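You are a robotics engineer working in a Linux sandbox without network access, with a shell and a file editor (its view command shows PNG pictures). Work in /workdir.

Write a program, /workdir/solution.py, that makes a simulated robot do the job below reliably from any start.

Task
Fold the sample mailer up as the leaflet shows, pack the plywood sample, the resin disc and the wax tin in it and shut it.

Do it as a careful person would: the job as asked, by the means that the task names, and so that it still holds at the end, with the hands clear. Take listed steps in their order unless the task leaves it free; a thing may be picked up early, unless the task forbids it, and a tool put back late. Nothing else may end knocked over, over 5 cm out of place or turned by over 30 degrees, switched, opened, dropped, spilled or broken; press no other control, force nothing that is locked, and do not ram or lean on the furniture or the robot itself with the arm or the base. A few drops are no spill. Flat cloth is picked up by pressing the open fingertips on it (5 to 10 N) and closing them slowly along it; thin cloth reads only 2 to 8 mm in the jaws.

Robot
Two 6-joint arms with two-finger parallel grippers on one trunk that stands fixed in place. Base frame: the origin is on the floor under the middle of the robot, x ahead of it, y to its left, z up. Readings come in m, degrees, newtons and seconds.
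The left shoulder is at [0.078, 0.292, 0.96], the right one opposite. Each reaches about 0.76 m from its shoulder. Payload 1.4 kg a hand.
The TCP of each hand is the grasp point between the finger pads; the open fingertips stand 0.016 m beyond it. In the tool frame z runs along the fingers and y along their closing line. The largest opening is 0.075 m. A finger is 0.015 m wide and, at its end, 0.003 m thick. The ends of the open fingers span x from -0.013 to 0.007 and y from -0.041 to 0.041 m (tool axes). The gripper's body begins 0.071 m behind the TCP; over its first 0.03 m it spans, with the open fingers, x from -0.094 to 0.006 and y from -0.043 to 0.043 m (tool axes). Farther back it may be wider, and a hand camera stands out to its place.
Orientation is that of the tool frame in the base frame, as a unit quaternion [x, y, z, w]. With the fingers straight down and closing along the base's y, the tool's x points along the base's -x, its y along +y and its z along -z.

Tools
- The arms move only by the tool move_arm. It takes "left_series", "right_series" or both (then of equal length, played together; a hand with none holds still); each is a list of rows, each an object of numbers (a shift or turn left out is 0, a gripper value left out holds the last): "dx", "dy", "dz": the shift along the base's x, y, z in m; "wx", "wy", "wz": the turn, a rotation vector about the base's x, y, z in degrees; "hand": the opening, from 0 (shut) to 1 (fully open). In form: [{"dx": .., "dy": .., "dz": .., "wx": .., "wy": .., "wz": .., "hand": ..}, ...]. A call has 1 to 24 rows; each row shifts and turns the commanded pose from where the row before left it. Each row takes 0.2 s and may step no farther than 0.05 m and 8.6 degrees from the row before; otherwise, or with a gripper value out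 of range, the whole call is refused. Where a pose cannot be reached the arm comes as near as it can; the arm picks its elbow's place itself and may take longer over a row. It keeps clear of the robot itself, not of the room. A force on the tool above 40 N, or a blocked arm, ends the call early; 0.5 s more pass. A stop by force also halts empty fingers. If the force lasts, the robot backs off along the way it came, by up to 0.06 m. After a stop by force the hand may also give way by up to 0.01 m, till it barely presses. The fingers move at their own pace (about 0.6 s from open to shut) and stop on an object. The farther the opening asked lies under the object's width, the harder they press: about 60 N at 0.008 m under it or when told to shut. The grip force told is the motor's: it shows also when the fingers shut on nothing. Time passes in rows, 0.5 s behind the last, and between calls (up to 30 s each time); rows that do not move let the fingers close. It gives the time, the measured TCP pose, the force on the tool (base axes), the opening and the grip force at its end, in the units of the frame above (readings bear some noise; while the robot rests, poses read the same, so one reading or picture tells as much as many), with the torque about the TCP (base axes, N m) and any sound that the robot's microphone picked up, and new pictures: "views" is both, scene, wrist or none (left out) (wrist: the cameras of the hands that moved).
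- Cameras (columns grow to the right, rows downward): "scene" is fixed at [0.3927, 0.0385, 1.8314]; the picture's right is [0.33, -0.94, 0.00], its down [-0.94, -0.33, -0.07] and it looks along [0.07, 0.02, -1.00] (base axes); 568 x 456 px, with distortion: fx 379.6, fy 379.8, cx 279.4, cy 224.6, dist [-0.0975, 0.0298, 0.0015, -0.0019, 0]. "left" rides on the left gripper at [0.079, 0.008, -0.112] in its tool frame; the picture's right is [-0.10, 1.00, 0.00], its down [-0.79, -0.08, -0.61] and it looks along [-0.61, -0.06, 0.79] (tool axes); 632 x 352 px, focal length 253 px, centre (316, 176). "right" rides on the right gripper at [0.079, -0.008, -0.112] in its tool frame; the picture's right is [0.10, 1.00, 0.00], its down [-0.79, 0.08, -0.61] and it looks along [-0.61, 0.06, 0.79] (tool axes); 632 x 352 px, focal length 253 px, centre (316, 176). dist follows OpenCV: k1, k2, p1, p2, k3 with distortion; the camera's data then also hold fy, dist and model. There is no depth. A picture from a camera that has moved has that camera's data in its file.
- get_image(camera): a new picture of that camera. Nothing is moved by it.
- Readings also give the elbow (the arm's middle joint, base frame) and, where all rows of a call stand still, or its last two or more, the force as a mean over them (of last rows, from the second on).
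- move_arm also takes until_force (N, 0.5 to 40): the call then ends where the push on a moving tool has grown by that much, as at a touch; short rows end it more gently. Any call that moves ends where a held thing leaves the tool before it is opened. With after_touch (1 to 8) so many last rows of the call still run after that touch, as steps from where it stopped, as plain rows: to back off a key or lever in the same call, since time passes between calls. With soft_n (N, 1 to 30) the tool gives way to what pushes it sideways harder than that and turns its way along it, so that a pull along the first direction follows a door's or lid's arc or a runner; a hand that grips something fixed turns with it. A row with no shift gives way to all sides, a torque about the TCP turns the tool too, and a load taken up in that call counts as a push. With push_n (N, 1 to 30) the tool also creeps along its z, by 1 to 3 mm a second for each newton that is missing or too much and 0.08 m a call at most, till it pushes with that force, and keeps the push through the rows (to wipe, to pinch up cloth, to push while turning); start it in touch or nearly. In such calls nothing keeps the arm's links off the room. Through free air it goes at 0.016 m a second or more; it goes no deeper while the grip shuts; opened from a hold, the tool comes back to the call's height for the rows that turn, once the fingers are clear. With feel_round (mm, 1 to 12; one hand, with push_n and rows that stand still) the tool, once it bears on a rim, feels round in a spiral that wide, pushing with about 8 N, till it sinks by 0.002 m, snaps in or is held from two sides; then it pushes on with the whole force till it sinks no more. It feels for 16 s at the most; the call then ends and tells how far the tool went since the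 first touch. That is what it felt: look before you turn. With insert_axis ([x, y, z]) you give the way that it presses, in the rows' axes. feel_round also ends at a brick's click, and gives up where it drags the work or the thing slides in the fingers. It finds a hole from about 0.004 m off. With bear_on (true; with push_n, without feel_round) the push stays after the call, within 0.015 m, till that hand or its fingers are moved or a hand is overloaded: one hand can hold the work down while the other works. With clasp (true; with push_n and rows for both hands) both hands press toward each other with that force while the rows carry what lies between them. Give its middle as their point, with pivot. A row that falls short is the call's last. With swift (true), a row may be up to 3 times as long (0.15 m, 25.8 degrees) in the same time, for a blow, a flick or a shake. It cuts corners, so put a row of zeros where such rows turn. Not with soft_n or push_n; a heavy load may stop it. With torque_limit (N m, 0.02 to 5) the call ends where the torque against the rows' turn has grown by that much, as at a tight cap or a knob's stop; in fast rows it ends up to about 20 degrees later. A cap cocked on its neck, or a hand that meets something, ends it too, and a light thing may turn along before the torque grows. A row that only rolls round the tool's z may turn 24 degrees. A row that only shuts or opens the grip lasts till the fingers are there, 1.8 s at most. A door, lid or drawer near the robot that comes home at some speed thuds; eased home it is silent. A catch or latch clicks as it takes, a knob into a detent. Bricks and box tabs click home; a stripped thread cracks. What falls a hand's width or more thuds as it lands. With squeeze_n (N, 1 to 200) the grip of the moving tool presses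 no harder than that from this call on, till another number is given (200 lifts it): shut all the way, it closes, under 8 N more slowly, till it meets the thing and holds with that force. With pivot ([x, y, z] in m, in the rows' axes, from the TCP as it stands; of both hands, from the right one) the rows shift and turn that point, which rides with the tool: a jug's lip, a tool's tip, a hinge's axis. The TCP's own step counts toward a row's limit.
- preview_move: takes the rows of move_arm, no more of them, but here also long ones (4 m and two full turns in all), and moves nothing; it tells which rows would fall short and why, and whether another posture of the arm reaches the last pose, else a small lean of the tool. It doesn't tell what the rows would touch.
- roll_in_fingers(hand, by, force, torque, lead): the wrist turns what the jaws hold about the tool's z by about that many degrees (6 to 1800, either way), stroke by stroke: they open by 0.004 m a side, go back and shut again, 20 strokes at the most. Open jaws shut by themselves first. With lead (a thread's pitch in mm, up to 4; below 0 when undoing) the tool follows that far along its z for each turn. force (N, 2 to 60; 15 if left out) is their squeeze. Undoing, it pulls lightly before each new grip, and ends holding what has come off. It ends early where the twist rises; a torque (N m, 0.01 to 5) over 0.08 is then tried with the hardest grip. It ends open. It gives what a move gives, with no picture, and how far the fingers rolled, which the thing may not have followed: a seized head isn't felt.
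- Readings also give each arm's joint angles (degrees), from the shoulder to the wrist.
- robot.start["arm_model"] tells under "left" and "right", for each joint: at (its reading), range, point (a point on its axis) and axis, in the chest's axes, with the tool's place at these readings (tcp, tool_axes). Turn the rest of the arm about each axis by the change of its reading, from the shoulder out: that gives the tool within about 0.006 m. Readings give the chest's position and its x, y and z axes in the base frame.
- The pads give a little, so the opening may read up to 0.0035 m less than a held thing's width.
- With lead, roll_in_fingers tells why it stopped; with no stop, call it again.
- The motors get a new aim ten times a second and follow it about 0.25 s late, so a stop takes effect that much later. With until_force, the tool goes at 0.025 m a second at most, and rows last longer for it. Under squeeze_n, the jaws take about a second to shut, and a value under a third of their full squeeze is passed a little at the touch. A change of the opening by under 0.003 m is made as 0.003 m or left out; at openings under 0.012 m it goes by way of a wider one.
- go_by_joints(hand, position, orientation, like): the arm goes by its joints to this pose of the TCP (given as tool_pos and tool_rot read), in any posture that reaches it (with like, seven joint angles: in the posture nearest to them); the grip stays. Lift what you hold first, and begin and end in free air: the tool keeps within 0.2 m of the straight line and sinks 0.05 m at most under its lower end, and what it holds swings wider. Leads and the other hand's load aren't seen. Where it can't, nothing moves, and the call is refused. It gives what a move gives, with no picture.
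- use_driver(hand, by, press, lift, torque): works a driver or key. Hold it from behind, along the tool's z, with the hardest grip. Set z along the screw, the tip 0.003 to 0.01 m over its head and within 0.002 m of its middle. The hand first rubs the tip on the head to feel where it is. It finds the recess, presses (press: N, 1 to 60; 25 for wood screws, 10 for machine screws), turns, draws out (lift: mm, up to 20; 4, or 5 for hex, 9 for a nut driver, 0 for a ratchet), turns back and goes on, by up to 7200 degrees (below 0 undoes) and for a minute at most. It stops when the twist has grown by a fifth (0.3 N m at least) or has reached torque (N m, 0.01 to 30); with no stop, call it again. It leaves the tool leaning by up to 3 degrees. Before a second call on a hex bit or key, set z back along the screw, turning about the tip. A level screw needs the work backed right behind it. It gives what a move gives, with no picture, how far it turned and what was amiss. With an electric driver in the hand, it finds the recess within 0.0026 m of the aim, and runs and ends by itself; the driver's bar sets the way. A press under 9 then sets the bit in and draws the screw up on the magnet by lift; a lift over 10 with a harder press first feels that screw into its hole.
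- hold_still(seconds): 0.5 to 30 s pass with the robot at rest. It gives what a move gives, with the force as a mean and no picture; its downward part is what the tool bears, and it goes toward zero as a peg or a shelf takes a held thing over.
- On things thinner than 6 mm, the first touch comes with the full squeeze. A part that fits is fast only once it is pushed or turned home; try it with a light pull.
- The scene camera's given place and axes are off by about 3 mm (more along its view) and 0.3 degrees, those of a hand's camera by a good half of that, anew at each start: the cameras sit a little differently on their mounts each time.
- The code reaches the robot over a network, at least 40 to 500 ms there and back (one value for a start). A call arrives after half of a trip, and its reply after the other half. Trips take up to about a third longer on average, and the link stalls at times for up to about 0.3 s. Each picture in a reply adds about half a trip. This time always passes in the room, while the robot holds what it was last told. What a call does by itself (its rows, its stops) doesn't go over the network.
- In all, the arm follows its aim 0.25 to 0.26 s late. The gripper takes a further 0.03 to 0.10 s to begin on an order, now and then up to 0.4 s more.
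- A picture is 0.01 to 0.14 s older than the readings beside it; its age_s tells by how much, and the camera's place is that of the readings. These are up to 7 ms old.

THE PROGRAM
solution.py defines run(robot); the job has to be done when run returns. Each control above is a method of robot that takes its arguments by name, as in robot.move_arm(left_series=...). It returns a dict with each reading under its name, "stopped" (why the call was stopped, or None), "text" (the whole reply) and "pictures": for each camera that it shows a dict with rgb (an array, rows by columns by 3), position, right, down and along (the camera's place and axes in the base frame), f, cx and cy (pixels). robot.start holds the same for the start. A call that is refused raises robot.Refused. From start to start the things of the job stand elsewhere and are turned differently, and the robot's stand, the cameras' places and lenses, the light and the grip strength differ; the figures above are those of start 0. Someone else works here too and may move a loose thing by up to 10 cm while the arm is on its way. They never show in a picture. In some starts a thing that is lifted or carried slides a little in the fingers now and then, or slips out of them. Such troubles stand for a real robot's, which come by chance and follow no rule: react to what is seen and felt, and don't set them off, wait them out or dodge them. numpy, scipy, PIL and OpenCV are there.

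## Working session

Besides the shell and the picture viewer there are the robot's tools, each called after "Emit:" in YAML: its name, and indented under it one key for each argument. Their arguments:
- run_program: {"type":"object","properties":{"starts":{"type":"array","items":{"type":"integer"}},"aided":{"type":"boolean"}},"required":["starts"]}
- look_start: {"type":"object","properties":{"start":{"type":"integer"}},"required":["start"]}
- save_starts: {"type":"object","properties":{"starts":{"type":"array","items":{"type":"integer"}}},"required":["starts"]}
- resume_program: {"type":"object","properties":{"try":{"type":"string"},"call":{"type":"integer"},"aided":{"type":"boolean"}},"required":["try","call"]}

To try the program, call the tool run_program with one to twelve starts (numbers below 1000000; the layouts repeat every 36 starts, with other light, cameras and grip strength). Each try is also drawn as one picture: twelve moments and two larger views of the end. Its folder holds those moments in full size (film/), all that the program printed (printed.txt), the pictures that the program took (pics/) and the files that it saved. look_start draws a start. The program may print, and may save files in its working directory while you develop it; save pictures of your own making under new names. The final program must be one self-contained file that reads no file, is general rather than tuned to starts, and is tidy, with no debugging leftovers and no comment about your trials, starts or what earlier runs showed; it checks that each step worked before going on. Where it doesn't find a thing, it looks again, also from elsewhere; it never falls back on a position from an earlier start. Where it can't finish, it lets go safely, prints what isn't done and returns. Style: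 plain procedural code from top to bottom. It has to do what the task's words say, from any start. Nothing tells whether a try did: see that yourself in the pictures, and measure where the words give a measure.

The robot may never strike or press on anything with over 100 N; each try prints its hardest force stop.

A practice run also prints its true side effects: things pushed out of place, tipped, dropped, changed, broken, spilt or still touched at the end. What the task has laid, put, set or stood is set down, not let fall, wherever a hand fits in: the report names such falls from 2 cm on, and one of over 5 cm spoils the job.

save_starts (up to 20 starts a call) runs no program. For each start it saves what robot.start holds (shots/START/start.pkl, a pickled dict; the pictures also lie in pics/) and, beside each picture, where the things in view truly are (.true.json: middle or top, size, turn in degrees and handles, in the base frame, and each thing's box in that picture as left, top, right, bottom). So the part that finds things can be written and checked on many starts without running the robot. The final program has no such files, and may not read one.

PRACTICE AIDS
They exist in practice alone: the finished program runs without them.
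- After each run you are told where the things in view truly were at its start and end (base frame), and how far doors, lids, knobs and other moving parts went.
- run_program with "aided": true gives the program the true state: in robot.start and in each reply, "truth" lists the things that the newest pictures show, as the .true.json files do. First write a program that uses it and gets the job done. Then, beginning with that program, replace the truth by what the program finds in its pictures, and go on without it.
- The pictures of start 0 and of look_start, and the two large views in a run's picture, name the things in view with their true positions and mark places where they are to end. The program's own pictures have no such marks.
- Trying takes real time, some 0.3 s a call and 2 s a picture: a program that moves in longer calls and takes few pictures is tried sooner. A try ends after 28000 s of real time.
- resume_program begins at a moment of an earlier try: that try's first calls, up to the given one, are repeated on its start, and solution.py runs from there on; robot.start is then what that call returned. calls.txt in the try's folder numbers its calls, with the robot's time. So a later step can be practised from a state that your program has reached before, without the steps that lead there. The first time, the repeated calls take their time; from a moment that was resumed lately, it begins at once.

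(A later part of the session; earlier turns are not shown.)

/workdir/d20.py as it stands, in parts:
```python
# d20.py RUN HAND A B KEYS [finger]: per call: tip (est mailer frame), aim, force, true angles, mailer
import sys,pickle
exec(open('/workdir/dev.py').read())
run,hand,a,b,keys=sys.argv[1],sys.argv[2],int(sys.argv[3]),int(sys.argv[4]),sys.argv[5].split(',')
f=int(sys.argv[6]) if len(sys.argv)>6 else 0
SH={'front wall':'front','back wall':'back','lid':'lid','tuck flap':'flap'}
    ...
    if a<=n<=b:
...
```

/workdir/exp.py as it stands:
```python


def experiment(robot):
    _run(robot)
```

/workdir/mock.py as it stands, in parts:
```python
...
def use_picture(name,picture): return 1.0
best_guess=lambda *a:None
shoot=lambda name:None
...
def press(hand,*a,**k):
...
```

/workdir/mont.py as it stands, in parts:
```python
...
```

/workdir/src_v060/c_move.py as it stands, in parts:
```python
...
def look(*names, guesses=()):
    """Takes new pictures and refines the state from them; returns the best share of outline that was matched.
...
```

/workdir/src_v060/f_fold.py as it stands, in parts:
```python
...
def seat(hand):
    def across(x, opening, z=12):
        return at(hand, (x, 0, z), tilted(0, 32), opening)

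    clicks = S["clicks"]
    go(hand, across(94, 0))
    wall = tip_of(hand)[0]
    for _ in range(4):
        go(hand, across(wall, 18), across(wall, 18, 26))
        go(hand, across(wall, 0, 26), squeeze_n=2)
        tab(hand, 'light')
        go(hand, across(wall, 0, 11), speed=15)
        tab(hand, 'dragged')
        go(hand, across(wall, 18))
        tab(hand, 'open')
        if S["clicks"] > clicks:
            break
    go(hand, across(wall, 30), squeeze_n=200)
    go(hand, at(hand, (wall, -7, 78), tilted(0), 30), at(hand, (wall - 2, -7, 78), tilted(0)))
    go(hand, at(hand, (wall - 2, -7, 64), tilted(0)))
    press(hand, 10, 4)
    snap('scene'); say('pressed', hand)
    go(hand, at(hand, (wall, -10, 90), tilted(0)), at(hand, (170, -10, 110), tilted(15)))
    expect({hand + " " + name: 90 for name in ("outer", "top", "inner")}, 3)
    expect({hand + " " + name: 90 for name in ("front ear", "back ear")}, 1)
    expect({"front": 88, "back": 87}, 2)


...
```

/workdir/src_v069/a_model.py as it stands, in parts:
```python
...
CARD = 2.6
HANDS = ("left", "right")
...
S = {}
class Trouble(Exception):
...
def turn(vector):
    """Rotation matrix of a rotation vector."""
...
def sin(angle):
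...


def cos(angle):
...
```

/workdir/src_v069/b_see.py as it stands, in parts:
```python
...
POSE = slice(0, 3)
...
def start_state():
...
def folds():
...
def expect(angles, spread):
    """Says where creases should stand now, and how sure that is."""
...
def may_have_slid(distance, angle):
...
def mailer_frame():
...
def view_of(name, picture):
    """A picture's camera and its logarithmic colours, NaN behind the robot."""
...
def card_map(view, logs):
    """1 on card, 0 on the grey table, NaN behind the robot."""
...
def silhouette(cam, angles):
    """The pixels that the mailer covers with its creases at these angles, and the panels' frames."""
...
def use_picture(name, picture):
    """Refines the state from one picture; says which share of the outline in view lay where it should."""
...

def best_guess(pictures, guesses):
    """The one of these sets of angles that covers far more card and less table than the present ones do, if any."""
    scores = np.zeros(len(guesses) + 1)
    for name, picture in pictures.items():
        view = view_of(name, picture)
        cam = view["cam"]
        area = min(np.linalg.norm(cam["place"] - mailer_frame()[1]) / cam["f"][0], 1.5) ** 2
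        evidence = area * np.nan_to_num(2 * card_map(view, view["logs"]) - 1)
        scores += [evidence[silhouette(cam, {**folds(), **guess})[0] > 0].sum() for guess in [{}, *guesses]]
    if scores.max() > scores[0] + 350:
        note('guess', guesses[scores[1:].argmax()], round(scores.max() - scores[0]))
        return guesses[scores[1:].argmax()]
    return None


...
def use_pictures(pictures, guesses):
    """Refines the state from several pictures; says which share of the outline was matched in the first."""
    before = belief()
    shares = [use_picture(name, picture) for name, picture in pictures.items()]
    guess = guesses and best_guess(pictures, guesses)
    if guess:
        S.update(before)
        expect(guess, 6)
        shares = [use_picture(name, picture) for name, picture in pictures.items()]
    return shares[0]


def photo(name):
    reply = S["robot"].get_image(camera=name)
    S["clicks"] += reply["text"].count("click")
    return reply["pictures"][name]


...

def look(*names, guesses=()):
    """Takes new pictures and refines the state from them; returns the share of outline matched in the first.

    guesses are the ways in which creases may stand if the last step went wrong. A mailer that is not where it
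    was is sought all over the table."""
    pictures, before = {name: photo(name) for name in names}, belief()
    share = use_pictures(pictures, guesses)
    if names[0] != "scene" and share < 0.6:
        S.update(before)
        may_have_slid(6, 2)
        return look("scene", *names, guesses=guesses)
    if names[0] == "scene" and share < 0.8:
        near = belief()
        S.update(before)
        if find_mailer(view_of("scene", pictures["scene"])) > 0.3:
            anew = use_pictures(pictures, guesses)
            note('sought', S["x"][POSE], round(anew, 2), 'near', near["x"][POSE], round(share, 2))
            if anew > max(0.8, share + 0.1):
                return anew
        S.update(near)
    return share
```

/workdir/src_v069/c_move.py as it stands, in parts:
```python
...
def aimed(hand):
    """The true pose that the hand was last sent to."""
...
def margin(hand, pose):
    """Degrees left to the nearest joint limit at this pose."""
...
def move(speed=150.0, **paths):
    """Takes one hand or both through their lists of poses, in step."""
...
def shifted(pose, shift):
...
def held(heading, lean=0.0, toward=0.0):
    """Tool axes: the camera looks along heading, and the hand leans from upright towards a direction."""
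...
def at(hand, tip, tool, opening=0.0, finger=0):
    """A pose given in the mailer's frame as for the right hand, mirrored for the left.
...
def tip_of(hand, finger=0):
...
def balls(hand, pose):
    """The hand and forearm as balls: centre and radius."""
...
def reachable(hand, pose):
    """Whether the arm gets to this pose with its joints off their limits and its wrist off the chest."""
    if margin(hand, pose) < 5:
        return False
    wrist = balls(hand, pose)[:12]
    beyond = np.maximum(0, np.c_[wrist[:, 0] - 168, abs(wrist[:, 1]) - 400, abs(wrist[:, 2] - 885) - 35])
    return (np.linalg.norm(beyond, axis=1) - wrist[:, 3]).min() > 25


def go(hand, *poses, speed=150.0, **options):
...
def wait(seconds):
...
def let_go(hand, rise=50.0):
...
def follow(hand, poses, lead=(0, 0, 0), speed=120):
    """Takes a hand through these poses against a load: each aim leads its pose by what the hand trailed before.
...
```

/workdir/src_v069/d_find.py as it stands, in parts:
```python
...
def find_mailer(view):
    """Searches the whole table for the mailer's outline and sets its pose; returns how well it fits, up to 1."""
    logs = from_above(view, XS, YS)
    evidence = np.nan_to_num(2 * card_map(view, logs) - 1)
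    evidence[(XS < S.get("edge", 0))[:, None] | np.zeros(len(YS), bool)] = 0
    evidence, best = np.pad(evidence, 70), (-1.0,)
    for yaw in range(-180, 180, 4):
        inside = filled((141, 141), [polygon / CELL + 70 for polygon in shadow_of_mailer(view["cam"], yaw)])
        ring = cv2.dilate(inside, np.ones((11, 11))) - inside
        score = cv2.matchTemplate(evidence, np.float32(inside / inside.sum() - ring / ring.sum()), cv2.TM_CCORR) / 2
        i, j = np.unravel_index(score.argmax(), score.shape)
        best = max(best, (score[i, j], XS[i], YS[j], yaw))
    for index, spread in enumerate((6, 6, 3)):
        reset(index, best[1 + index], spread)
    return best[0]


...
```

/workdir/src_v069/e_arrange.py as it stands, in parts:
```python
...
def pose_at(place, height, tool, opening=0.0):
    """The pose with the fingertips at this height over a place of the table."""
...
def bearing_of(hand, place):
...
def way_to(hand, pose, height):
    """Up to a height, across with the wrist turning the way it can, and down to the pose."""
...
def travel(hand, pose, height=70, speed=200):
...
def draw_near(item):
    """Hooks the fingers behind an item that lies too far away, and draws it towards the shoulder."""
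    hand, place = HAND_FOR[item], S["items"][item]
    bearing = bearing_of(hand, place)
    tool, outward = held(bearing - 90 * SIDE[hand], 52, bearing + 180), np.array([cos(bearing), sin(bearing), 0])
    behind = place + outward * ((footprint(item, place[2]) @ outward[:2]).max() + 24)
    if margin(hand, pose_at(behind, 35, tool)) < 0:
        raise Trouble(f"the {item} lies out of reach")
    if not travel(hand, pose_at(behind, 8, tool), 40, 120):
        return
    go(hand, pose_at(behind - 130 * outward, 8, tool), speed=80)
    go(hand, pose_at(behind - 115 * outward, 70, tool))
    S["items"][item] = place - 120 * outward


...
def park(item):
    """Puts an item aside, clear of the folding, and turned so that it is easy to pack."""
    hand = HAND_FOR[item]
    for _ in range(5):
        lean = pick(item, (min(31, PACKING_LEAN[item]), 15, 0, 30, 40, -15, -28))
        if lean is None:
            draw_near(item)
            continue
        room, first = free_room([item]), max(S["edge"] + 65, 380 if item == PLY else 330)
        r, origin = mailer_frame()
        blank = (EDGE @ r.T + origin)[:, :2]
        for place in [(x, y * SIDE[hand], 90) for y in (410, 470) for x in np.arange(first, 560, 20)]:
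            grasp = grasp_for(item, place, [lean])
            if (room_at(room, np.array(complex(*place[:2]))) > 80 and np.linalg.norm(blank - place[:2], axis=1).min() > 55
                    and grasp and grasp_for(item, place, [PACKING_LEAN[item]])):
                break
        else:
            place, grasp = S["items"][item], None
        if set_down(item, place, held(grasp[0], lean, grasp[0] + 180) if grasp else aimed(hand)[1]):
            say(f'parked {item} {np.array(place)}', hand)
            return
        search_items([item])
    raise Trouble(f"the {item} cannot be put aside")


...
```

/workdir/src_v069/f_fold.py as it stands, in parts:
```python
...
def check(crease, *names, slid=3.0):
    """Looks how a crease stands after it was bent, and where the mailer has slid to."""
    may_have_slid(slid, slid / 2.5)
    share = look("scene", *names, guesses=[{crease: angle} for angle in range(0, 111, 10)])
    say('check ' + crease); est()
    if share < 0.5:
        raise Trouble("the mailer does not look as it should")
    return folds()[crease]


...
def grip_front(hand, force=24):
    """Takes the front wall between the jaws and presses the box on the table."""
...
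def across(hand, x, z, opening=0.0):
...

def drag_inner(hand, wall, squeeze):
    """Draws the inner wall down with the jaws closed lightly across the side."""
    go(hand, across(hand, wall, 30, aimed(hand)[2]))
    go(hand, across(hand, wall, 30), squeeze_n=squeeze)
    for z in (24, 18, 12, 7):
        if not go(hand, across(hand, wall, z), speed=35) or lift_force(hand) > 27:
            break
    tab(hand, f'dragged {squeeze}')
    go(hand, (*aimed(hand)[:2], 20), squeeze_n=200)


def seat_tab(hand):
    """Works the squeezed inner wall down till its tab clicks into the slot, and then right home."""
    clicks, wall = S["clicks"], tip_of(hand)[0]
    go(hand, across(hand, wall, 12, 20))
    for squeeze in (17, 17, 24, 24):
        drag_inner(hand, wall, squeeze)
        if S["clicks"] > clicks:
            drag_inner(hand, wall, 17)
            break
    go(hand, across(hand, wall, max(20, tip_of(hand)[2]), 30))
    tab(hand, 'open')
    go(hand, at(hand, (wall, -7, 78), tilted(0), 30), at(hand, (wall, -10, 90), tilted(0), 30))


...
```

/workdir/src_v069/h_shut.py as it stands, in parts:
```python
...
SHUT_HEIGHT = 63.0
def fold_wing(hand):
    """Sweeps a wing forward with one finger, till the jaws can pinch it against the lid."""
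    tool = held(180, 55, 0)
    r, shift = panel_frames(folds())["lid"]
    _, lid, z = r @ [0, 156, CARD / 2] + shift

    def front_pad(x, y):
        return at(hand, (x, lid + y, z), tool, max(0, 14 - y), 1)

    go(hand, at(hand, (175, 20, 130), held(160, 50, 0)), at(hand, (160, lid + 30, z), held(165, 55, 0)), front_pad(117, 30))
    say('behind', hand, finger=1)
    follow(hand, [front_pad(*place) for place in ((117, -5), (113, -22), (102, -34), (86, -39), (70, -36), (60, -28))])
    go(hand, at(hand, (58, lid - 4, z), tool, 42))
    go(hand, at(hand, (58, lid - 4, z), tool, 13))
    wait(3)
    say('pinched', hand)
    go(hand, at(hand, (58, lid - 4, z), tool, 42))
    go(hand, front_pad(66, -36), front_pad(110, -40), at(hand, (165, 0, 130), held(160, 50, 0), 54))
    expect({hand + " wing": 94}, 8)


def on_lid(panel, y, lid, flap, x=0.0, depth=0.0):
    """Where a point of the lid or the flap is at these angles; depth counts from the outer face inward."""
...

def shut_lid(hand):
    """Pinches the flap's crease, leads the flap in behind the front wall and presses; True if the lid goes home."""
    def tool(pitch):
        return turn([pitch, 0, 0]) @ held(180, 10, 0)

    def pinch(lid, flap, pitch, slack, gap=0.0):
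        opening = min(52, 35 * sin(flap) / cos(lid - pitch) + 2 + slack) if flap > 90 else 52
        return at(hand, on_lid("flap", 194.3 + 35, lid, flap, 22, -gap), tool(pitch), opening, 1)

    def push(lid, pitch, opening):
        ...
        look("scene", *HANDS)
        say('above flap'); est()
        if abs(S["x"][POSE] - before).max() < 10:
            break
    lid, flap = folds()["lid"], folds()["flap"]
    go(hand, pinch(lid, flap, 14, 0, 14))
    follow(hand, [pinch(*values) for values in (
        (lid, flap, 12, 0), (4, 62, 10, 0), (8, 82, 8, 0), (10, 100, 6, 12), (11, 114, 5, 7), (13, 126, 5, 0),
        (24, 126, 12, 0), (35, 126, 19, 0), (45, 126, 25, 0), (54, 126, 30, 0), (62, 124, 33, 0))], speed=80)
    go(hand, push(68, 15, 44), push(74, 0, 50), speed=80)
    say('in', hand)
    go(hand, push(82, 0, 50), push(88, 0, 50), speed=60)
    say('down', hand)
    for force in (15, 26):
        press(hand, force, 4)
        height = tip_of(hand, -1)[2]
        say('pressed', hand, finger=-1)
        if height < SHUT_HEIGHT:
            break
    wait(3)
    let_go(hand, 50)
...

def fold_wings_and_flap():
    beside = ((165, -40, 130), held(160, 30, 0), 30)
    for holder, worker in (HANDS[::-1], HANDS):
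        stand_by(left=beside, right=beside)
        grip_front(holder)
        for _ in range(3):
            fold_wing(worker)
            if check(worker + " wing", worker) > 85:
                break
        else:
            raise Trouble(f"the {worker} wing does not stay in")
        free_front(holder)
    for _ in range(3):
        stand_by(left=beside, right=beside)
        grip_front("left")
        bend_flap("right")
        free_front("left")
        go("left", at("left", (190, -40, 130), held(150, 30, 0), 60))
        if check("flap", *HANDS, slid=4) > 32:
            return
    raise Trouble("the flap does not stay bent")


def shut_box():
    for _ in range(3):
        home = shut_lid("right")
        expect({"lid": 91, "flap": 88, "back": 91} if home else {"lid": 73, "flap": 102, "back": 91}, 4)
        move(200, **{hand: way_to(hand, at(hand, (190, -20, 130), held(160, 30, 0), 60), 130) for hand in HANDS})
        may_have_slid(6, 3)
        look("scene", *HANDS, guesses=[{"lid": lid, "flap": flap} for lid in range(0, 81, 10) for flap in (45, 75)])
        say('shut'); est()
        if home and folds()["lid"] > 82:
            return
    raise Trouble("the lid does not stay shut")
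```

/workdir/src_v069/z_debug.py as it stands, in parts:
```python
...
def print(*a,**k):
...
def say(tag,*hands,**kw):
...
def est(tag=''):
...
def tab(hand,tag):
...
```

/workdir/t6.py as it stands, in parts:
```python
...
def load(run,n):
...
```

```bash
cd /workdir && cat t12.py && cat dev.py | head -30 && cat d21.py
```

```text
exec(open('/workdir/dev.py').read())
start_state()
def chest(hand,pose):
    wrist = balls(hand, pose)[:12]
    beyond = np.maximum(0, np.c_[wrist[:, 0] - 168, abs(wrist[:, 1]) - 400, abs(wrist[:, 2] - 885) - 35])
    return (np.linalg.norm(beyond, axis=1) - wrist[:, 3]).min()
for place in ((214,306),(200,306),(205,200),(205,400),(205,100)):
    print(place); b=bearing_of('left',place)
    for lean in (0,-15,-28,-40,15):
        print('  ',lean,*['%d:%d/%d'%(a,*np.min([[margin('left',p),chest('left',p)] for p in [pose_at(place,h,held(b-a,lean,b-a+180)) for h in (0,65)]],0)) for a in (-90,-60,-30,0,30,60,90,110)])
    for lean in (15,28):
        print('  out',lean,*['%d:%d/%d'%(a,*np.min([[margin('left',p),chest('left',p)] for p in [pose_at(place,h,held(b-a,lean,b)) for h in (0,65)]],0)) for a in (-90,-60,-30,0,30,60,90,110)])
import glob,pickle,sys,os,time
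from PIL import Image
exec(''.join(open(f).read() for f in sorted(glob.glob('/workdir/src/[a-y]_*.py'))))
np.set_printoptions(precision=1,suppress=True,linewidth=220)
from mont import mont
import util
from fit0 import true_pose
def overlay(name,pic,k=1):
    cam=camera(name,pic); im=pic['rgb'].copy(); m=robot_mask(name,cam); im[m]=im[m]*0.7+np.array([0,0,50])
    im=cv2.resize(im,None,fx=k,fy=k,interpolation=cv2.INTER_CUBIC)
    for u in outline(cam)[1]: cv2.circle(im,tuple(np.round((u+.5)*k-.5).astype(int)),1,(0,255,255),-1)
    return im
# d21.py RUN N... : overlays of logged pictures (state before use | after)
import sys,pickle
exec(open('/workdir/dev.py').read())
start_state(); L=pickle.load(open(f'/workdir/runs/{sys.argv[1]}/log.pkl','rb')); ims=[]; seen=set()
for l in L:
    if l['n'] in map(int,sys.argv[2:]) and 'share' in l and (l['n'],l['name']) not in seen:
        seen.add((l['n'],l['name'])); S.update(x=l['x'],reply=l['reply'],grey=l['before'][2]); im=overlay(l['name'],l['picture'])
        if l['name']=='scene':
            c=project(camera('scene',l['picture']),mailer_frame()[1]).astype(int); im=cv2.resize(im[max(0,c[1]-66):c[1]+66,max(0,c[0]-118):c[0]+119],(632,352),interpolation=cv2.INTER_CUBIC)
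        cv2.putText(im,f"{l['n']} {l['name']} {l['share']:.2f}",(5,20),0,0.6,(255,255,0),2); ims.append(im)
while len(ims)%3: ims.append(ims[0]*0)
Image.fromarray(np.vstack([np.hstack(ims[i:i+3]) for i in range(0,len(ims),3)])).save('/workdir/v/a.png')
```

```bash
cd /workdir && cat > t13.py <<'E'
exec(open('/workdir/dev.py').read())
start_state()
def chest(hand,pose):
    wrist = balls(hand, pose)[:12]
    beyond = np.maximum(0, np.c_[wrist[:, 0] - 168, abs(wrist[:, 1]) - 400, abs(wrist[:, 2] - 885) - 35])
    return (np.linalg.norm(beyond, axis=1) - wrist[:, 3]).min()
for place in ((214,306),(200,306),(205,200),(205,400),(205,100),(205,0),(205,-100)):
    print(place); b=bearing_of('left',place)
    for lean in (-28,-34,-42):
        print('  ',lean,*['%d:%d/%d'%(a,*np.min([[margin('left',p),chest('left',p)] for p in [pose_at(place,h,held(b-a,lean,b-a+180)) for h in (0,65)]],0)) for a in (-60,-30,0,30,60,90)])
    print('  hook',*['%d:%d/%d'%(a,*np.min([[margin('left',p),chest('left',p)] for p in [pose_at((place[0]-48,place[1]),h,held(a,50,0)) for h in (8,40)]],0)) for a in (-110,-90,-60,-30,0,30,60,90)])
E
python3 t13.py
```

```text
(214, 306)
   -28 -60:38/21 -30:33/19 0:31/18 30:33/19 60:38/21 90:27/-3
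   -34 -60:35/29 -30:28/33 0:26/35 30:28/33 60:35/29 90:31/-3
   -42 -60:29/34 -30:22/51 0:19/55 30:22/52 60:29/41 90:36/-2
  hook -110:13/16 -90:24/26 -60:24/34 -30:25/35 0:25/29 30:25/35 60:24/34 90:23/26
(200, 306)
   -28 -60:36/7 -30:34/5 0:32/4 30:34/5 60:36/7 90:24/-17
   -34 -60:36/15 -30:30/19 0:28/21 30:30/19 60:36/15 90:29/-16
   -42 -60:31/20 -30:24/37 0:21/42 30:24/38 60:31/27 90:33/-16
  hook -110:14/2 -90:26/16 -60:27/24 -30:27/21 0:27/15 30:27/21 60:27/24 90:26/16
(205, 200)
   -28 -60:37/10 -30:30/9 0:28/10 30:30/12 60:37/-23 90:31/-45
   -34 -60:33/25 -30:25/26 0:23/24 30:25/18 60:33/-23 90:35/-45
   -42 -60:27/44 -30:19/47 0:16/41 30:19/22 60:27/-21 90:39/-45
  hook -110:23/7 -90:23/20 -60:24/28 -30:24/26 0:25/20 30:26/26 60:26/28 90:19/20
(205, 400)
   -28 -60:37/15 -30:30/12 0:28/10 30:30/9 60:37/10 90:31/12
   -34 -60:33/15 -30:25/20 0:23/24 30:25/26 60:33/25 90:35/21
   -42 -60:27/25 -30:19/36 0:16/44 30:19/47 60:27/44 90:39/33
  hook -110:-1/7 -90:19/20 -60:26/28 -30:26/33 0:25/20 30:24/26 60:24/29 90:23/22
(205, 100)
   -28 -60:31/9 -30:22/10 0:18/12 30:22/-8 60:31/-45 90:45/-45
   -34 -60:26/26 -30:16/25 0:12/21 30:16/-7 60:26/-45 90:43/-45
   -42 -60:19/47 -30:7/44 0:3/34 30:7/-6 60:19/-45 90:39/-45
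  hook -110:19/7 -90:19/20 -60:19/28 -30:20/26 0:21/20 30:22/26 60:23/28 90:5/20
(205, 0)
   -28 -60:20/9 -30:6/10 0:1/12 30:6/-22 60:20/-45 90:40/-45
   -34 -60:14/26 -30:-1/24 0:-8/19 30:-1/-23 60:14/-45 90:37/-45
   -42 -60:6/47 -30:-14/41 0:-30/23 30:-14/-20 60:6/-45 90:33/-45
  hook -110:11/7 -90:10/20 -60:10/28 -30:11/26 0:13/20 30:16/26 60:18/28 90:-6/20
(205, -100)
   -28 -60:-2/10 -30:-19/11 0:-21/8 30:-19/-37 60:-2/-45 90:28/-45
   -34 -60:-17/25 -30:-23/23 0:-25/11 30:-23/-43 60:-17/-45 90:25/-45
   -42 -60:-21/46 -30:-28/39 0:-30/11 30:-28/-45 60:-21/-45 90:21/-45
  hook -110:-10/7 -90:-17/20 -60:-16/28 -30:-16/26 0:-3/20 30:3/26 60:7/28 90:-16/20
```

```bash
cd /workdir && python3 - <<'E'
import re
def sub(path, old, new, count=1):
    s=open(path).read()
    assert s.count(old)>=1, (path, old)
    assert count!=1 or s.count(old)==1, (path, old, s.count(old))
    open(path,'w').write(s.replace(old,new))

# 1 closing
sub('src/h_shut.py','''        opening = min(52, 35 * sin(flap) / cos(lid - pitch) + 2 + slack) if flap > 90 else 52
        return at(hand, on_lid("flap", 194.3 + 35, lid, flap, 22, -gap), tool(pitch), opening, 1)
''','''        spot = np.interp(lid, [62, 70], [35, 26])
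        opening = min(52, spot * sin(flap) / cos(lid - pitch) + 2 + slack) if flap > 90 else 52
        return at(hand, on_lid("flap", 194.3 + spot, lid, flap, 22, -gap), tool(pitch), opening, 1)
''')
sub('src/h_shut.py','''        (24, 126, 12, 0), (35, 126, 19, 0), (45, 126, 25, 0), (54, 126, 30, 0), (62, 124, 33, 0))], speed=80)
    go(hand, push(68, 15, 44), push(74, 0, 50), speed=80)
    say('in', hand)
    go(hand, push(82, 0, 50), push(88, 0, 50), speed=60)
''','''        (24, 126, 12, 0), (35, 126, 19, 0), (45, 126, 25, 0), (54, 126, 30, 0), (62, 124, 33, 0),
        (70, 118, 25, 0))], speed=80)
    go(hand, push(78, 15, 35), speed=80)
    say('in', hand)
    go(hand, push(82, 0, 50), push(88, 0, 50), speed=60)
''')
# 3 wings
sub('src/h_shut.py','_, lid, z = r @ [0, 156, CARD / 2] + shift','_, lid, z = r @ [0, 151, CARD / 2] + shift')
sub('src/h_shut.py','''    go(hand, at(hand, (175, 20, 130), held(160, 50, 0)), at(hand, (160, lid + 30, z), held(165, 55, 0)), front_pad(117, 30))
    say('behind', hand, finger=1)
    follow(hand, [front_pad(*place) for place in ((117, -5), (113, -22), (102, -34), (86, -39), (70, -36), (60, -28))])
''','''    go(hand, at(hand, (175, 20, 130), held(160, 50, 0)), at(hand, (160, lid + 30, z), held(165, 55, 0)),
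       front_pad(124, 30))
    say('behind', hand, finger=1)
    follow(hand, [front_pad(*place) for place in ((124, -5), (122, -20), (114, -31), (101, -37), (86, -39), (70, -36),
                                                  (60, -28))])
''')
sub('src/h_shut.py','''    go(hand, front_pad(66, -36), front_pad(110, -40), at(hand, (165, 0, 130), held(160, 50, 0), 54))
    expect({hand + " wing": 94}, 8)
''','''    go(hand, front_pad(66, -36), front_pad(110, -40), at(hand, (165, 0, 130), held(160, 50, 0), 54),
       at(hand, (190, -50, 115), held(130, 20, 0), 54))
    expect({hand + " wing": 94}, 8)
    expect({"lid": folds()["lid"]}, 5)
''')
sub('src/h_shut.py','''        grip_front(holder)
        for _ in range(3):
''','''        grip_front(holder)
        may_have_slid(4, 1.5)
        look(worker)
        for _ in range(3):
''')
# yaw range
sub('src/d_find.py','for yaw in range(-180, 180, 4):','for yaw in range(-180, 180, 4) if folds()["front"] < 15 else range(-138, -41, 4):')
# 4 near chest
sub('src/c_move.py','wrist[:, 3]).min() > 25','wrist[:, 3]).min() > 20')
sub('src/e_arrange.py','15, 0, 30, 40, -15, -28))','15, 0, 30, 40, -15, -28, -34, -39))')
sub('src/e_arrange.py','''    if margin(hand, pose_at(behind, 35, tool)) < 0:''','''    if margin(hand, pose_at(behind, 35, tool)) < 0 or (place - 130 * outward)[0] < S["edge"] + 50:''')
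# 5 drag
sub('src/f_fold.py','''def drag_inner(hand, wall, squeeze):
    """Draws the inner wall down with the jaws closed lightly across the side."""
    go(hand, across(hand, wall, 30, aimed(hand)[2]))
    go(hand, across(hand, wall, 30), squeeze_n=squeeze)
''','''def drag_inner(hand, wall):
    """Draws the inner wall down with the jaws closed lightly across the side; a hard grip would clamp it."""
    for _ in range(6):
        go(hand, across(hand, wall, 30, 20))
        go(hand, across(hand, wall, 30), squeeze_n=17)
        if S["reply"][hand + "_grip_force"] < 25:
            break
''')
sub('src/f_fold.py',"tab(hand, f'dragged {squeeze}')","tab(hand, 'dragged 17')")
sub('src/f_fold.py','''    for squeeze in (17, 17, 24, 24):
        drag_inner(hand, wall, squeeze)
        if S["clicks"] > clicks:
            drag_inner(hand, wall, 17)
''','''    for _ in range(4):
        drag_inner(hand, wall)
        if S["clicks"] > clicks:
            drag_inner(hand, wall)
''')
E
grep -n "look(" src/*.py | grep -v "^src/b_see" | grep -E "if |= |not |and " 
```

```text
src/e_arrange.py:47:        if find_mailer(views[0]) > 0.3 and look("scene") > 0.6:
src/e_arrange.py:324:        if not look("scene"):
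src/f_fold.py:8:    share = look("scene", *names, guesses=[{crease: angle} for angle in range(0, 111, 10)])
src/f_fold.py:21:        if look("scene", *HANDS) < 0.55:
```

```bash
cd /workdir && python3 - <<'E'
s=open('src/b_see.py').read()
a=s.index('def best_guess('); b=s.index('def photo(')
s=s[:a]+'''def coverage(pictures, guesses):
    """For each set of angles, how much more card than table the mailer would cover in the pictures."""
    scores = np.zeros(len(guesses))
    for name, picture in pictures.items():
        view = view_of(name, picture)
        cam = view["cam"]
        area = min(np.linalg.norm(cam["place"] - mailer_frame()[1]) / cam["f"][0], 1.5) ** 2
        evidence = area * np.nan_to_num(2 * card_map(view, view["logs"]) - 1)
        scores += [evidence[silhouette(cam, {**folds(), **guess})[0] > 0].sum() for guess in guesses]
    return scores


def belief():
    return {"x": S["x"].copy(), "cov": S["cov"].copy()}


def recall(state):
    S.update(x=state["x"].copy(), cov=state["cov"].copy())


def use_pictures(pictures, guesses):
    """Refines the state from several pictures, starting from a guess if that explains them far better.

    Returns the share of the outline that was matched in each."""
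    def fit(guess):
        recall(before)
        expect(guess, 6)
        return [use_picture(name, picture) for name, picture in pictures.items()]

    before = belief()
    shares = fit({})
    if not guesses:
        return shares
    scores, kept = coverage(pictures, [{}, *guesses]), belief()
    if scores.max() > scores[0] + 350:
        note('guess', guesses[scores[1:].argmax()], round(scores.max() - scores[0]))
        return fit(guesses[scores[1:].argmax()])
    if min(shares) < 0.7:
        recall(before)
        anew = fit(guesses[coverage(pictures, guesses).argmax()])
        note('rival', shares, anew, round(coverage(pictures, [{}])[0] - scores[0]))
        if coverage(pictures, [{}])[0] - scores[0] + 1500 * (sum(anew) - sum(shares)) > 350:
            return anew
        recall(kept)
    return shares


'''+s[b:]
a=s.index('def look(')
s=s[:a]+'''def look(*names, guesses=()):
    """Takes new pictures and refines the state from them; returns the share of outline matched in each.

    guesses are the ways in which creases may stand if the last step went wrong. A mailer that is not where it
    was is sought all over the table."""
    pictures, before = {name: photo(name) for name in names}, belief()
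    shares = use_pictures(pictures, guesses)
    if names[0] != "scene" and shares[0] < 0.6:
        recall(before)
        may_have_slid(6, 2)
        return look("scene", *names, guesses=guesses)
    if names[0] == "scene" and shares[0] < 0.8:
        near = belief()
        recall(before)
        if find_mailer(view_of("scene", pictures["scene"])) > 0.3:
            anew = use_pictures(pictures, guesses)
            note('sought', S["x"][POSE], np.array(anew) * 100, 'near', near["x"][POSE], np.array(shares) * 100)
            if anew[0] > max(0.8, shares[0] + 0.1):
                return anew
        recall(near)
    return shares
'''
open('src/b_see.py','w').write(s)
def sub(path, old, new):
    s=open(path).read(); assert s.count(old)==1,(path,old); open(path,'w').write(s.replace(old,new))
sub('src/e_arrange.py','look("scene") > 0.6:','look("scene")[0] > 0.6:')
sub('src/e_arrange.py','        S.update(before)\n    raise Trouble("the mailer is not','        recall(before)\n    raise Trouble("the mailer is not')
sub('src/e_arrange.py','if not look("scene"):','if not look("scene")[0]:')
sub('src/f_fold.py','share = look("scene", *names, guesses=[{crease: angle} for angle in range(0, 111, 10)])','shares = look("scene", *names, guesses=[{crease: angle} for angle in range(0, 111, 10)])')
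sub('src/f_fold.py','    if share < 0.5:\n','    if shares[0] < 0.5:\n')
sub('src/f_fold.py','if look("scene", *HANDS) < 0.55:','if look("scene", *HANDS)[0] < 0.55:')
E
cat > t14.py <<'E'
# t14.py RUN... : replays the looks with guesses offline
import re
exec(open('/workdir/dev.py').read())
note=lambda *a:print('      ',*a)
start_state()
for run in sys.argv[1:]:
    L=pickle.load(open(f'/workdir/runs/{run}/log.pkl','rb'))
    for line in open(f'/workdir/runs/{run}/debug.txt'):
        m=re.match(r'#(\d+) \S+ (check (front|back|flap|\w+ wing|\w+ \w+ ear)|shut) ',line)
        if not m: continue
        ls=[l for l in L if l['n']==int(m[1]) and 'share' in l]
        if not ls: continue
        pics={}
        for l in ls: pics.setdefault(l['name'],l['picture'])
        if min(l['share'] for l in ls[:len(pics)])>=0.7: continue
        S.update(x=ls[0]['before'][0].copy(),cov=ls[0]['before'][1].copy(),grey=ls[0]['before'][2],reply=ls[0]['reply'],sighted=set(HANDS))
        if m[2]=='shut': g=[{"lid": lid, "flap": flap} for lid in range(0, 81, 10) for flap in (45, 75)]; c='lid'; expect({'back':91},1)
        else: c=m[3]; g=[{c:a} for a in range(0,111,10)]
        sh=use_pictures(pics,g)
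        ab=''.join(w[0] for w in c.split()).upper() if ' ' in c else c
        print(run,m[1],m[2],np.round(sh,2)*100,'est %.0f'%folds()[c],'true',re.findall(ab+r'=([-\d.]+)',line),S['x'][POSE],flush=True)
E
python3 t14.py $(ls runs | grep ^069_start)
```

```text
       rival [np.float64(0.995575221238938), np.float64(0.6891891891891891)] [np.float64(0.995575221238938), np.float64(0.6891891891891891)] -1
069_start37 316 check right back ear [100.  69.] est 88 true ['86.7'] [392.3  -1.8 -90.6]
       guess {'lid': 50, 'flap': 45} 1247
069_start42 742 shut [98. 99. 96.] est 53 true ['52.3'] [408.1   6.1 -95.3]
       rival [np.float64(0.917981072555205), np.float64(0.6904761904761905)] [np.float64(0.9079365079365079), np.float64(0.6927710843373494)] 19
069_start55 280 check back [92. 69.] est 77 true ['80.6'] [386.2  13.5 -87.7]
       rival [np.float64(0.7423312883435583), np.float64(0.5263157894736842)] [np.float64(0.7423312883435583), np.float64(0.5203252032520326)] 2
069_start71 826 check right wing [74. 53.] est 95 true ['6.4'] [409.6  -1.5 -90.9]
       guess {'lid': 20, 'flap': 75} 3892
069_start71 937 shut [0. 0. 0.] est 20 true ['4.8'] [423.6   3.9 -88.2]
       rival [0.0, 0.0, 0.0] [0.0, 0.0, 0.0] 300
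069_start71 969 shut [0. 0. 0.] est 73 true [] [ 392.4 -115.7  -95.1]
       rival [0.0, 0.0, 0.0] [0.0, 0.0, 0.0] -333
069_start71 1001 shut [0. 0. 0.] est 91 true [] [ 392.4 -115.7  -95.1]
```

```bash
cd /workdir && grep -n -A12 "^#81[0-9].*behind" runs/069_start71/debug.txt | cut -c1-250; python3 d20.py 069_start71 right 812 824 back,lid,RW 1; python3 d21.py 069_start71 826
```

```text
178:#813 963s/1593 behind R [116.2  76.  111.9] F[ 6.3 -1.3 -0.3] o0 front=89.7 back=89.8 lid=2.2 LBE=89.4 LW=94.1 LO=89.5 LT=94.3 LI=85.0 RW=-1.2 RO=89.5 RT=94.1 M[404.  -6. 742.] -91 t0
179-#822 976s/1631 pinched R [ 59.   47.1 113.3] F[2.  0.4 0.9] o13 front=90.9 lid=10.1 flap=-1.2 LBE=89.4 LW=94.0 LO=89.6 LT=94.3 LI=85.0 RW=8.4 RT=94.2 RI=85.1 M[403.  -6. 743.] -91 t1
180-   pic 826 right 0.53
181-   pic 826 right 0.56
182-    sought [411.5  -1.7  88.8] 0.89 near [409.6  -1.5 -90.9] 0.74
183-#826 979s/1645 check right wing front=90.7 back=91.0 lid=8.5 LFE=89.4 LBE=89.4 LW=94.0 LO=89.6 LT=94.3 LI=85.0 RW=6.4 RO=89.5 RT=94.2 M[403.  -7. 742.] -92 t1
184-   est  [411.5  -1.7  88.8] front=90~0 back=89~0 LFE=88~2 LBE=88~2 LW=93~2 LO=89~0 LT=89~2 LI=90~2 RFE=88~2 RBE=88~2 RW=94~8 RO=88~0 RT=89~2 RI=90~2
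185-   !! 830 ['left hand out of reach, approached as far as the arm can: row 9 (row 9: the arm would meet the other arm; short by 0.006 m and 7.0 degrees)', 'right hand out of reach, approached as far as the arm can: row 9 (row 9: the arm would meet
186-   pic 833 scene 0.0
187-   pic 833 right 0.0
188-   pic 833 scene 0.0
189-   pic 833 left 0.0
190-   pic 833 right 0.0
812 tip [160.9 -55.7 134.6] aim [160.3 -56.  132.6] F [ 1.8  0.9 -0.4] o30 back=90 lid=2 RW=-1 M[403.  -6. 742.] -91 t0
813 tip [116.2  76.  111.9] aim [117.   77.2 110.8] F [ 6.3 -1.3 -0.3] o0 back=90 lid=2 RW=-1 M[404.  -6. 742.] -91 t0
814 tip [116.9  44.6 112.3] aim [117.   42.2 110.8] F [ 4.5 -0.1 -1.7] o19 back=90 RW=5 M[404.  -6. 742.] -91 t0
815 tip [114.6  30.8 110.7] aim [113.1  23.5 109.5] F [ 4.3 -0.9  0.6] o36 back=91 lid=8 RW=11 M[404.  -6. 742.] -91 t1
816 tip [106.3  20.9 108.6] aim [100.9   7.4 109.1] F [ 3.7 -4.2  0.8] o48 lid=15 RW=19 M[403.  -6. 743.] -91 t2
817 tip [ 90.5  18.4 107.3] aim [ 81.7  -3.1 109.4] F [ 6. -7.  2.] o52 lid=22 RW=21 M[403.  -6. 743.] -91 t2
818 tip [ 69.   20.  110.2] aim [ 62.2  -7.  109.9] F [ 6.8 -2.4  1.4] o49 lid=23 RW=8 M[403.  -6. 743.] -91 t2
819 tip [ 57.9  19.6 110.7] aim [ 52.9  -4.3 107.8] F [ 4.9 -4.4  3.1] o41 lid=23 RW=12 M[403.  -6. 743.] -91 t2
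820 tip [ 58.7  28.2 113.1] aim [ 58.   22.2 110.8] F [-2.8 -0.4  1.9] o41 back=91 lid=17 RW=11 M[403.  -6. 743.] -91 t2
821 tip [ 58.9  41.6 113.5] aim [ 58.   36.7 110.8] F [1.4 0.3 1.5] o13 lid=10 RW=8 M[403.  -6. 743.] -91 t1
822 tip [ 59.   40.8 113.1] aim [ 58.   36.7 110.8] F [2.  0.4 0.9] o13 lid=10 RW=8 M[403.  -6. 743.] -91 t1
823 tip [ 58.9  27.7 113. ] aim [ 58.   22.2 110.8] F [-1.8  0.3 -0.7] o41 lid=18 RW=11 M[403.  -6. 743.] -91 t2
824 tip [159.3 -25.  138.7] aim [159.1 -25.4 137.1] F [-5.4  1.2 -0.7] o54 back=91 lid=8 RW=6 M[403.  -7. 742.] -92 t1
```

View /workdir/v/a.png

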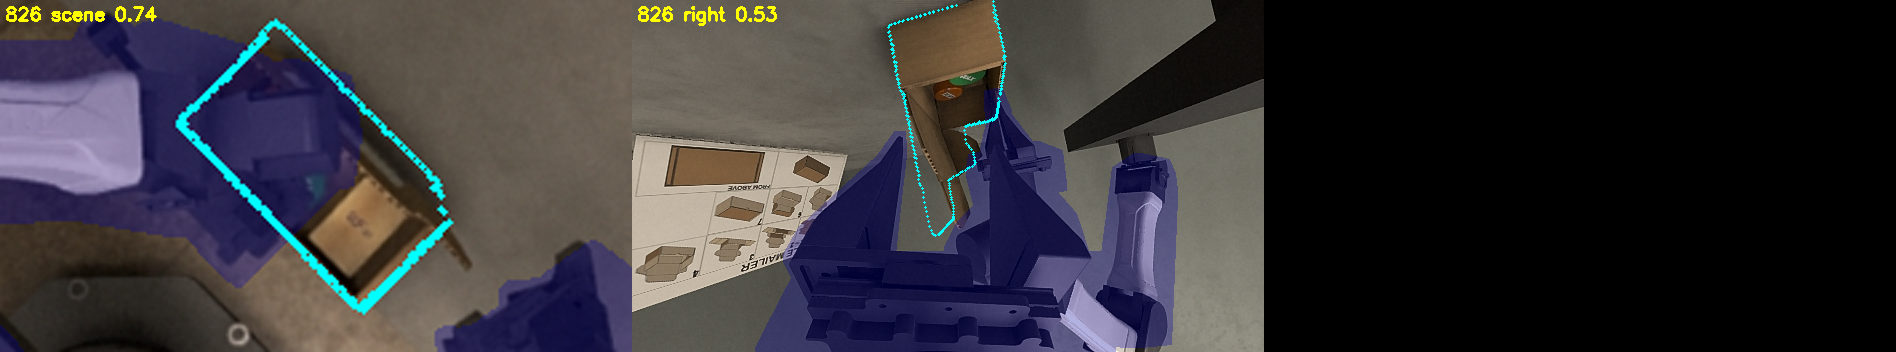

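```bash
cd /workdir && python3 - <<'E'
s=open('src/h_shut.py').read()
a=s.index('def shut_lid('); b=s.index('def fold_wings_and_flap(')
s=s[:a]+'''def over_lid(pitch):
    return turn([pitch, 0, 0]) @ held(180, 10, 0)


def on_top(hand, lid, pitch, opening):
    """The pose with the rear finger on the lid, at this angle of the lid."""
    return at(hand, on_lid("lid", 166, lid, 90, 22), over_lid(pitch), opening, -1)


def tuck_flap(hand):
    """Pinches the flap's crease, and brings the lid down with the flap led in behind the front wall."""
    def pinch(lid, flap, pitch, slack, gap=0.0):
        spot = np.interp(lid, [62, 70], [35, 26])
        opening = min(52, spot * sin(flap) / cos(lid - pitch) + 2 + slack) if flap > 90 else 52
        return at(hand, on_lid("flap", 194.3 + spot, lid, flap, 22, -gap), over_lid(pitch), opening, 1)

    for _ in range(3):
        before, above = S["x"][POSE].copy(), shifted(pinch(folds()["lid"], folds()["flap"], 14, 0, 14), [0, 0, 22])
        go(hand, at(hand, (120, 60, 215), held(170, 35, -45), 52), above)
        may_have_slid(2, 1)
        look("scene", *HANDS)
        say('above flap'); est()
        if abs(S["x"][POSE] - before).max() < 10:
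            break
    lid, flap = folds()["lid"], folds()["flap"]
    go(hand, pinch(lid, flap, 14, 0, 14))
    follow(hand, [pinch(*values) for values in (
        (lid, flap, 12, 0), (4, 62, 10, 0), (8, 82, 8, 0), (10, 100, 6, 12), (11, 114, 5, 7), (13, 126, 5, 0),
        (24, 126, 12, 0), (35, 126, 19, 0), (45, 126, 25, 0), (54, 126, 30, 0), (62, 124, 33, 0),
        (70, 118, 25, 0))], speed=80)
    go(hand, on_top(hand, 78, 15, 35), speed=80)
    say('in', hand)


def press_lid(hand):
    """Presses the lid down; True if it goes right home."""
    go(hand, on_top(hand, 82, 0, 50), on_top(hand, 88, 0, 50), speed=60)
    say('down', hand)
    for force in (15, 26):
        press(hand, force, 4)
        height = tip_of(hand, -1)[2]
        say('pressed', hand, finger=-1)
        if height < SHUT_HEIGHT:
            break
    wait(3)
    let_go(hand, 50)
    return height < SHUT_HEIGHT


'''+s[b:]
a=s.index('def shut_box(')
s=s[:a]+'''def shut_box():
    for _ in range(3):
        if folds()["lid"] < 62:
            tuck_flap("right")
        else:
            travel("right", shifted(on_top("right", 82, 0, 50), [0, 0, 45]), 130)
        home = press_lid("right")
        expect({"lid": 91, "flap": 88} if home else {"lid": 73, "flap": 102}, 4)
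        expect({"back": 91}, 1)
        move(200, **{hand: way_to(hand, at(hand, (190, -20, 130), held(160, 30, 0), 60), 130) for hand in HANDS})
        may_have_slid(6, 3)
        shares = look("scene", *HANDS,
                      guesses=[{"lid": lid, "flap": flap} for lid in range(0, 81, 10) for flap in (45, 75)])
        say(f'shut {np.array(shares) * 100}'); est()
        if shares[0] < 0.5:
            raise Trouble("the mailer does not look as it should")
        if home and folds()["lid"] > 82 and min(shares) > 0.8:
            return
    raise Trouble("the lid does not stay shut")
'''
open('src/h_shut.py','w').write(s)
m=open('mock.py').read().replace("best_guess=lambda *a:None","coverage=lambda p,g:np.zeros(len(g))")
open('mock.py','w').write(m)
E
./build.sh exp.py && python3 mock.py 410 5 -92 -p -s78 2>&1 | cut -c1-260; python3 mock.py 385 -20 -86 -s78 2>&1 | cut -c1-260;  python3 mock.py 428 20 -95 -s78 2>&1 | cut -c1-260
```

```text
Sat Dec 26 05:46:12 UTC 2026
stage 7
   fold_wings_and_flap>grip_front:1286 {'r front/finger': -1, 'l front/finger': -1}
   fold_wings_and_flap>fold_wing:1839 {'l left wing/finger': 0, 'r right wing/finger': 1}
   fold_wings_and_flap>fold_wing:1842 {'l lid/finger': 0, 'l flap/finger': 0, 'l left wing/finger': 0, 'r lid/finger': 0, 'r flap/finger': 0, 'r right wing/finger': 0}
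   fold_wings_and_flap>free_front:1292 {'r front/finger': -1, 'l front/finger': -1}
   fold_wings_and_flap>bend_flap:1866 {'r flap/finger': -1}
   fold_wings_and_flap>bend_flap:1868 {'r flap/finger': -1}
   fold_wings_and_flap>bend_flap:1871 {'r flap/finger': -1}
   fold_wings_and_flap>bend_flap:1872 {'r flap/finger': -1}
   fold_wings_and_flap>bend_flap:1873 {'r flap/finger': -1}
stage 8
   shut_box>tuck_flap:1903 {'r flap/finger': -1}
   shut_box>tuck_flap:1907 {'r front/finger': 3}
mock ok, sim time 603
stage 7
stage 8
mock ok, sim time 603
stage 7
stage 8
mock ok, sim time 619
```

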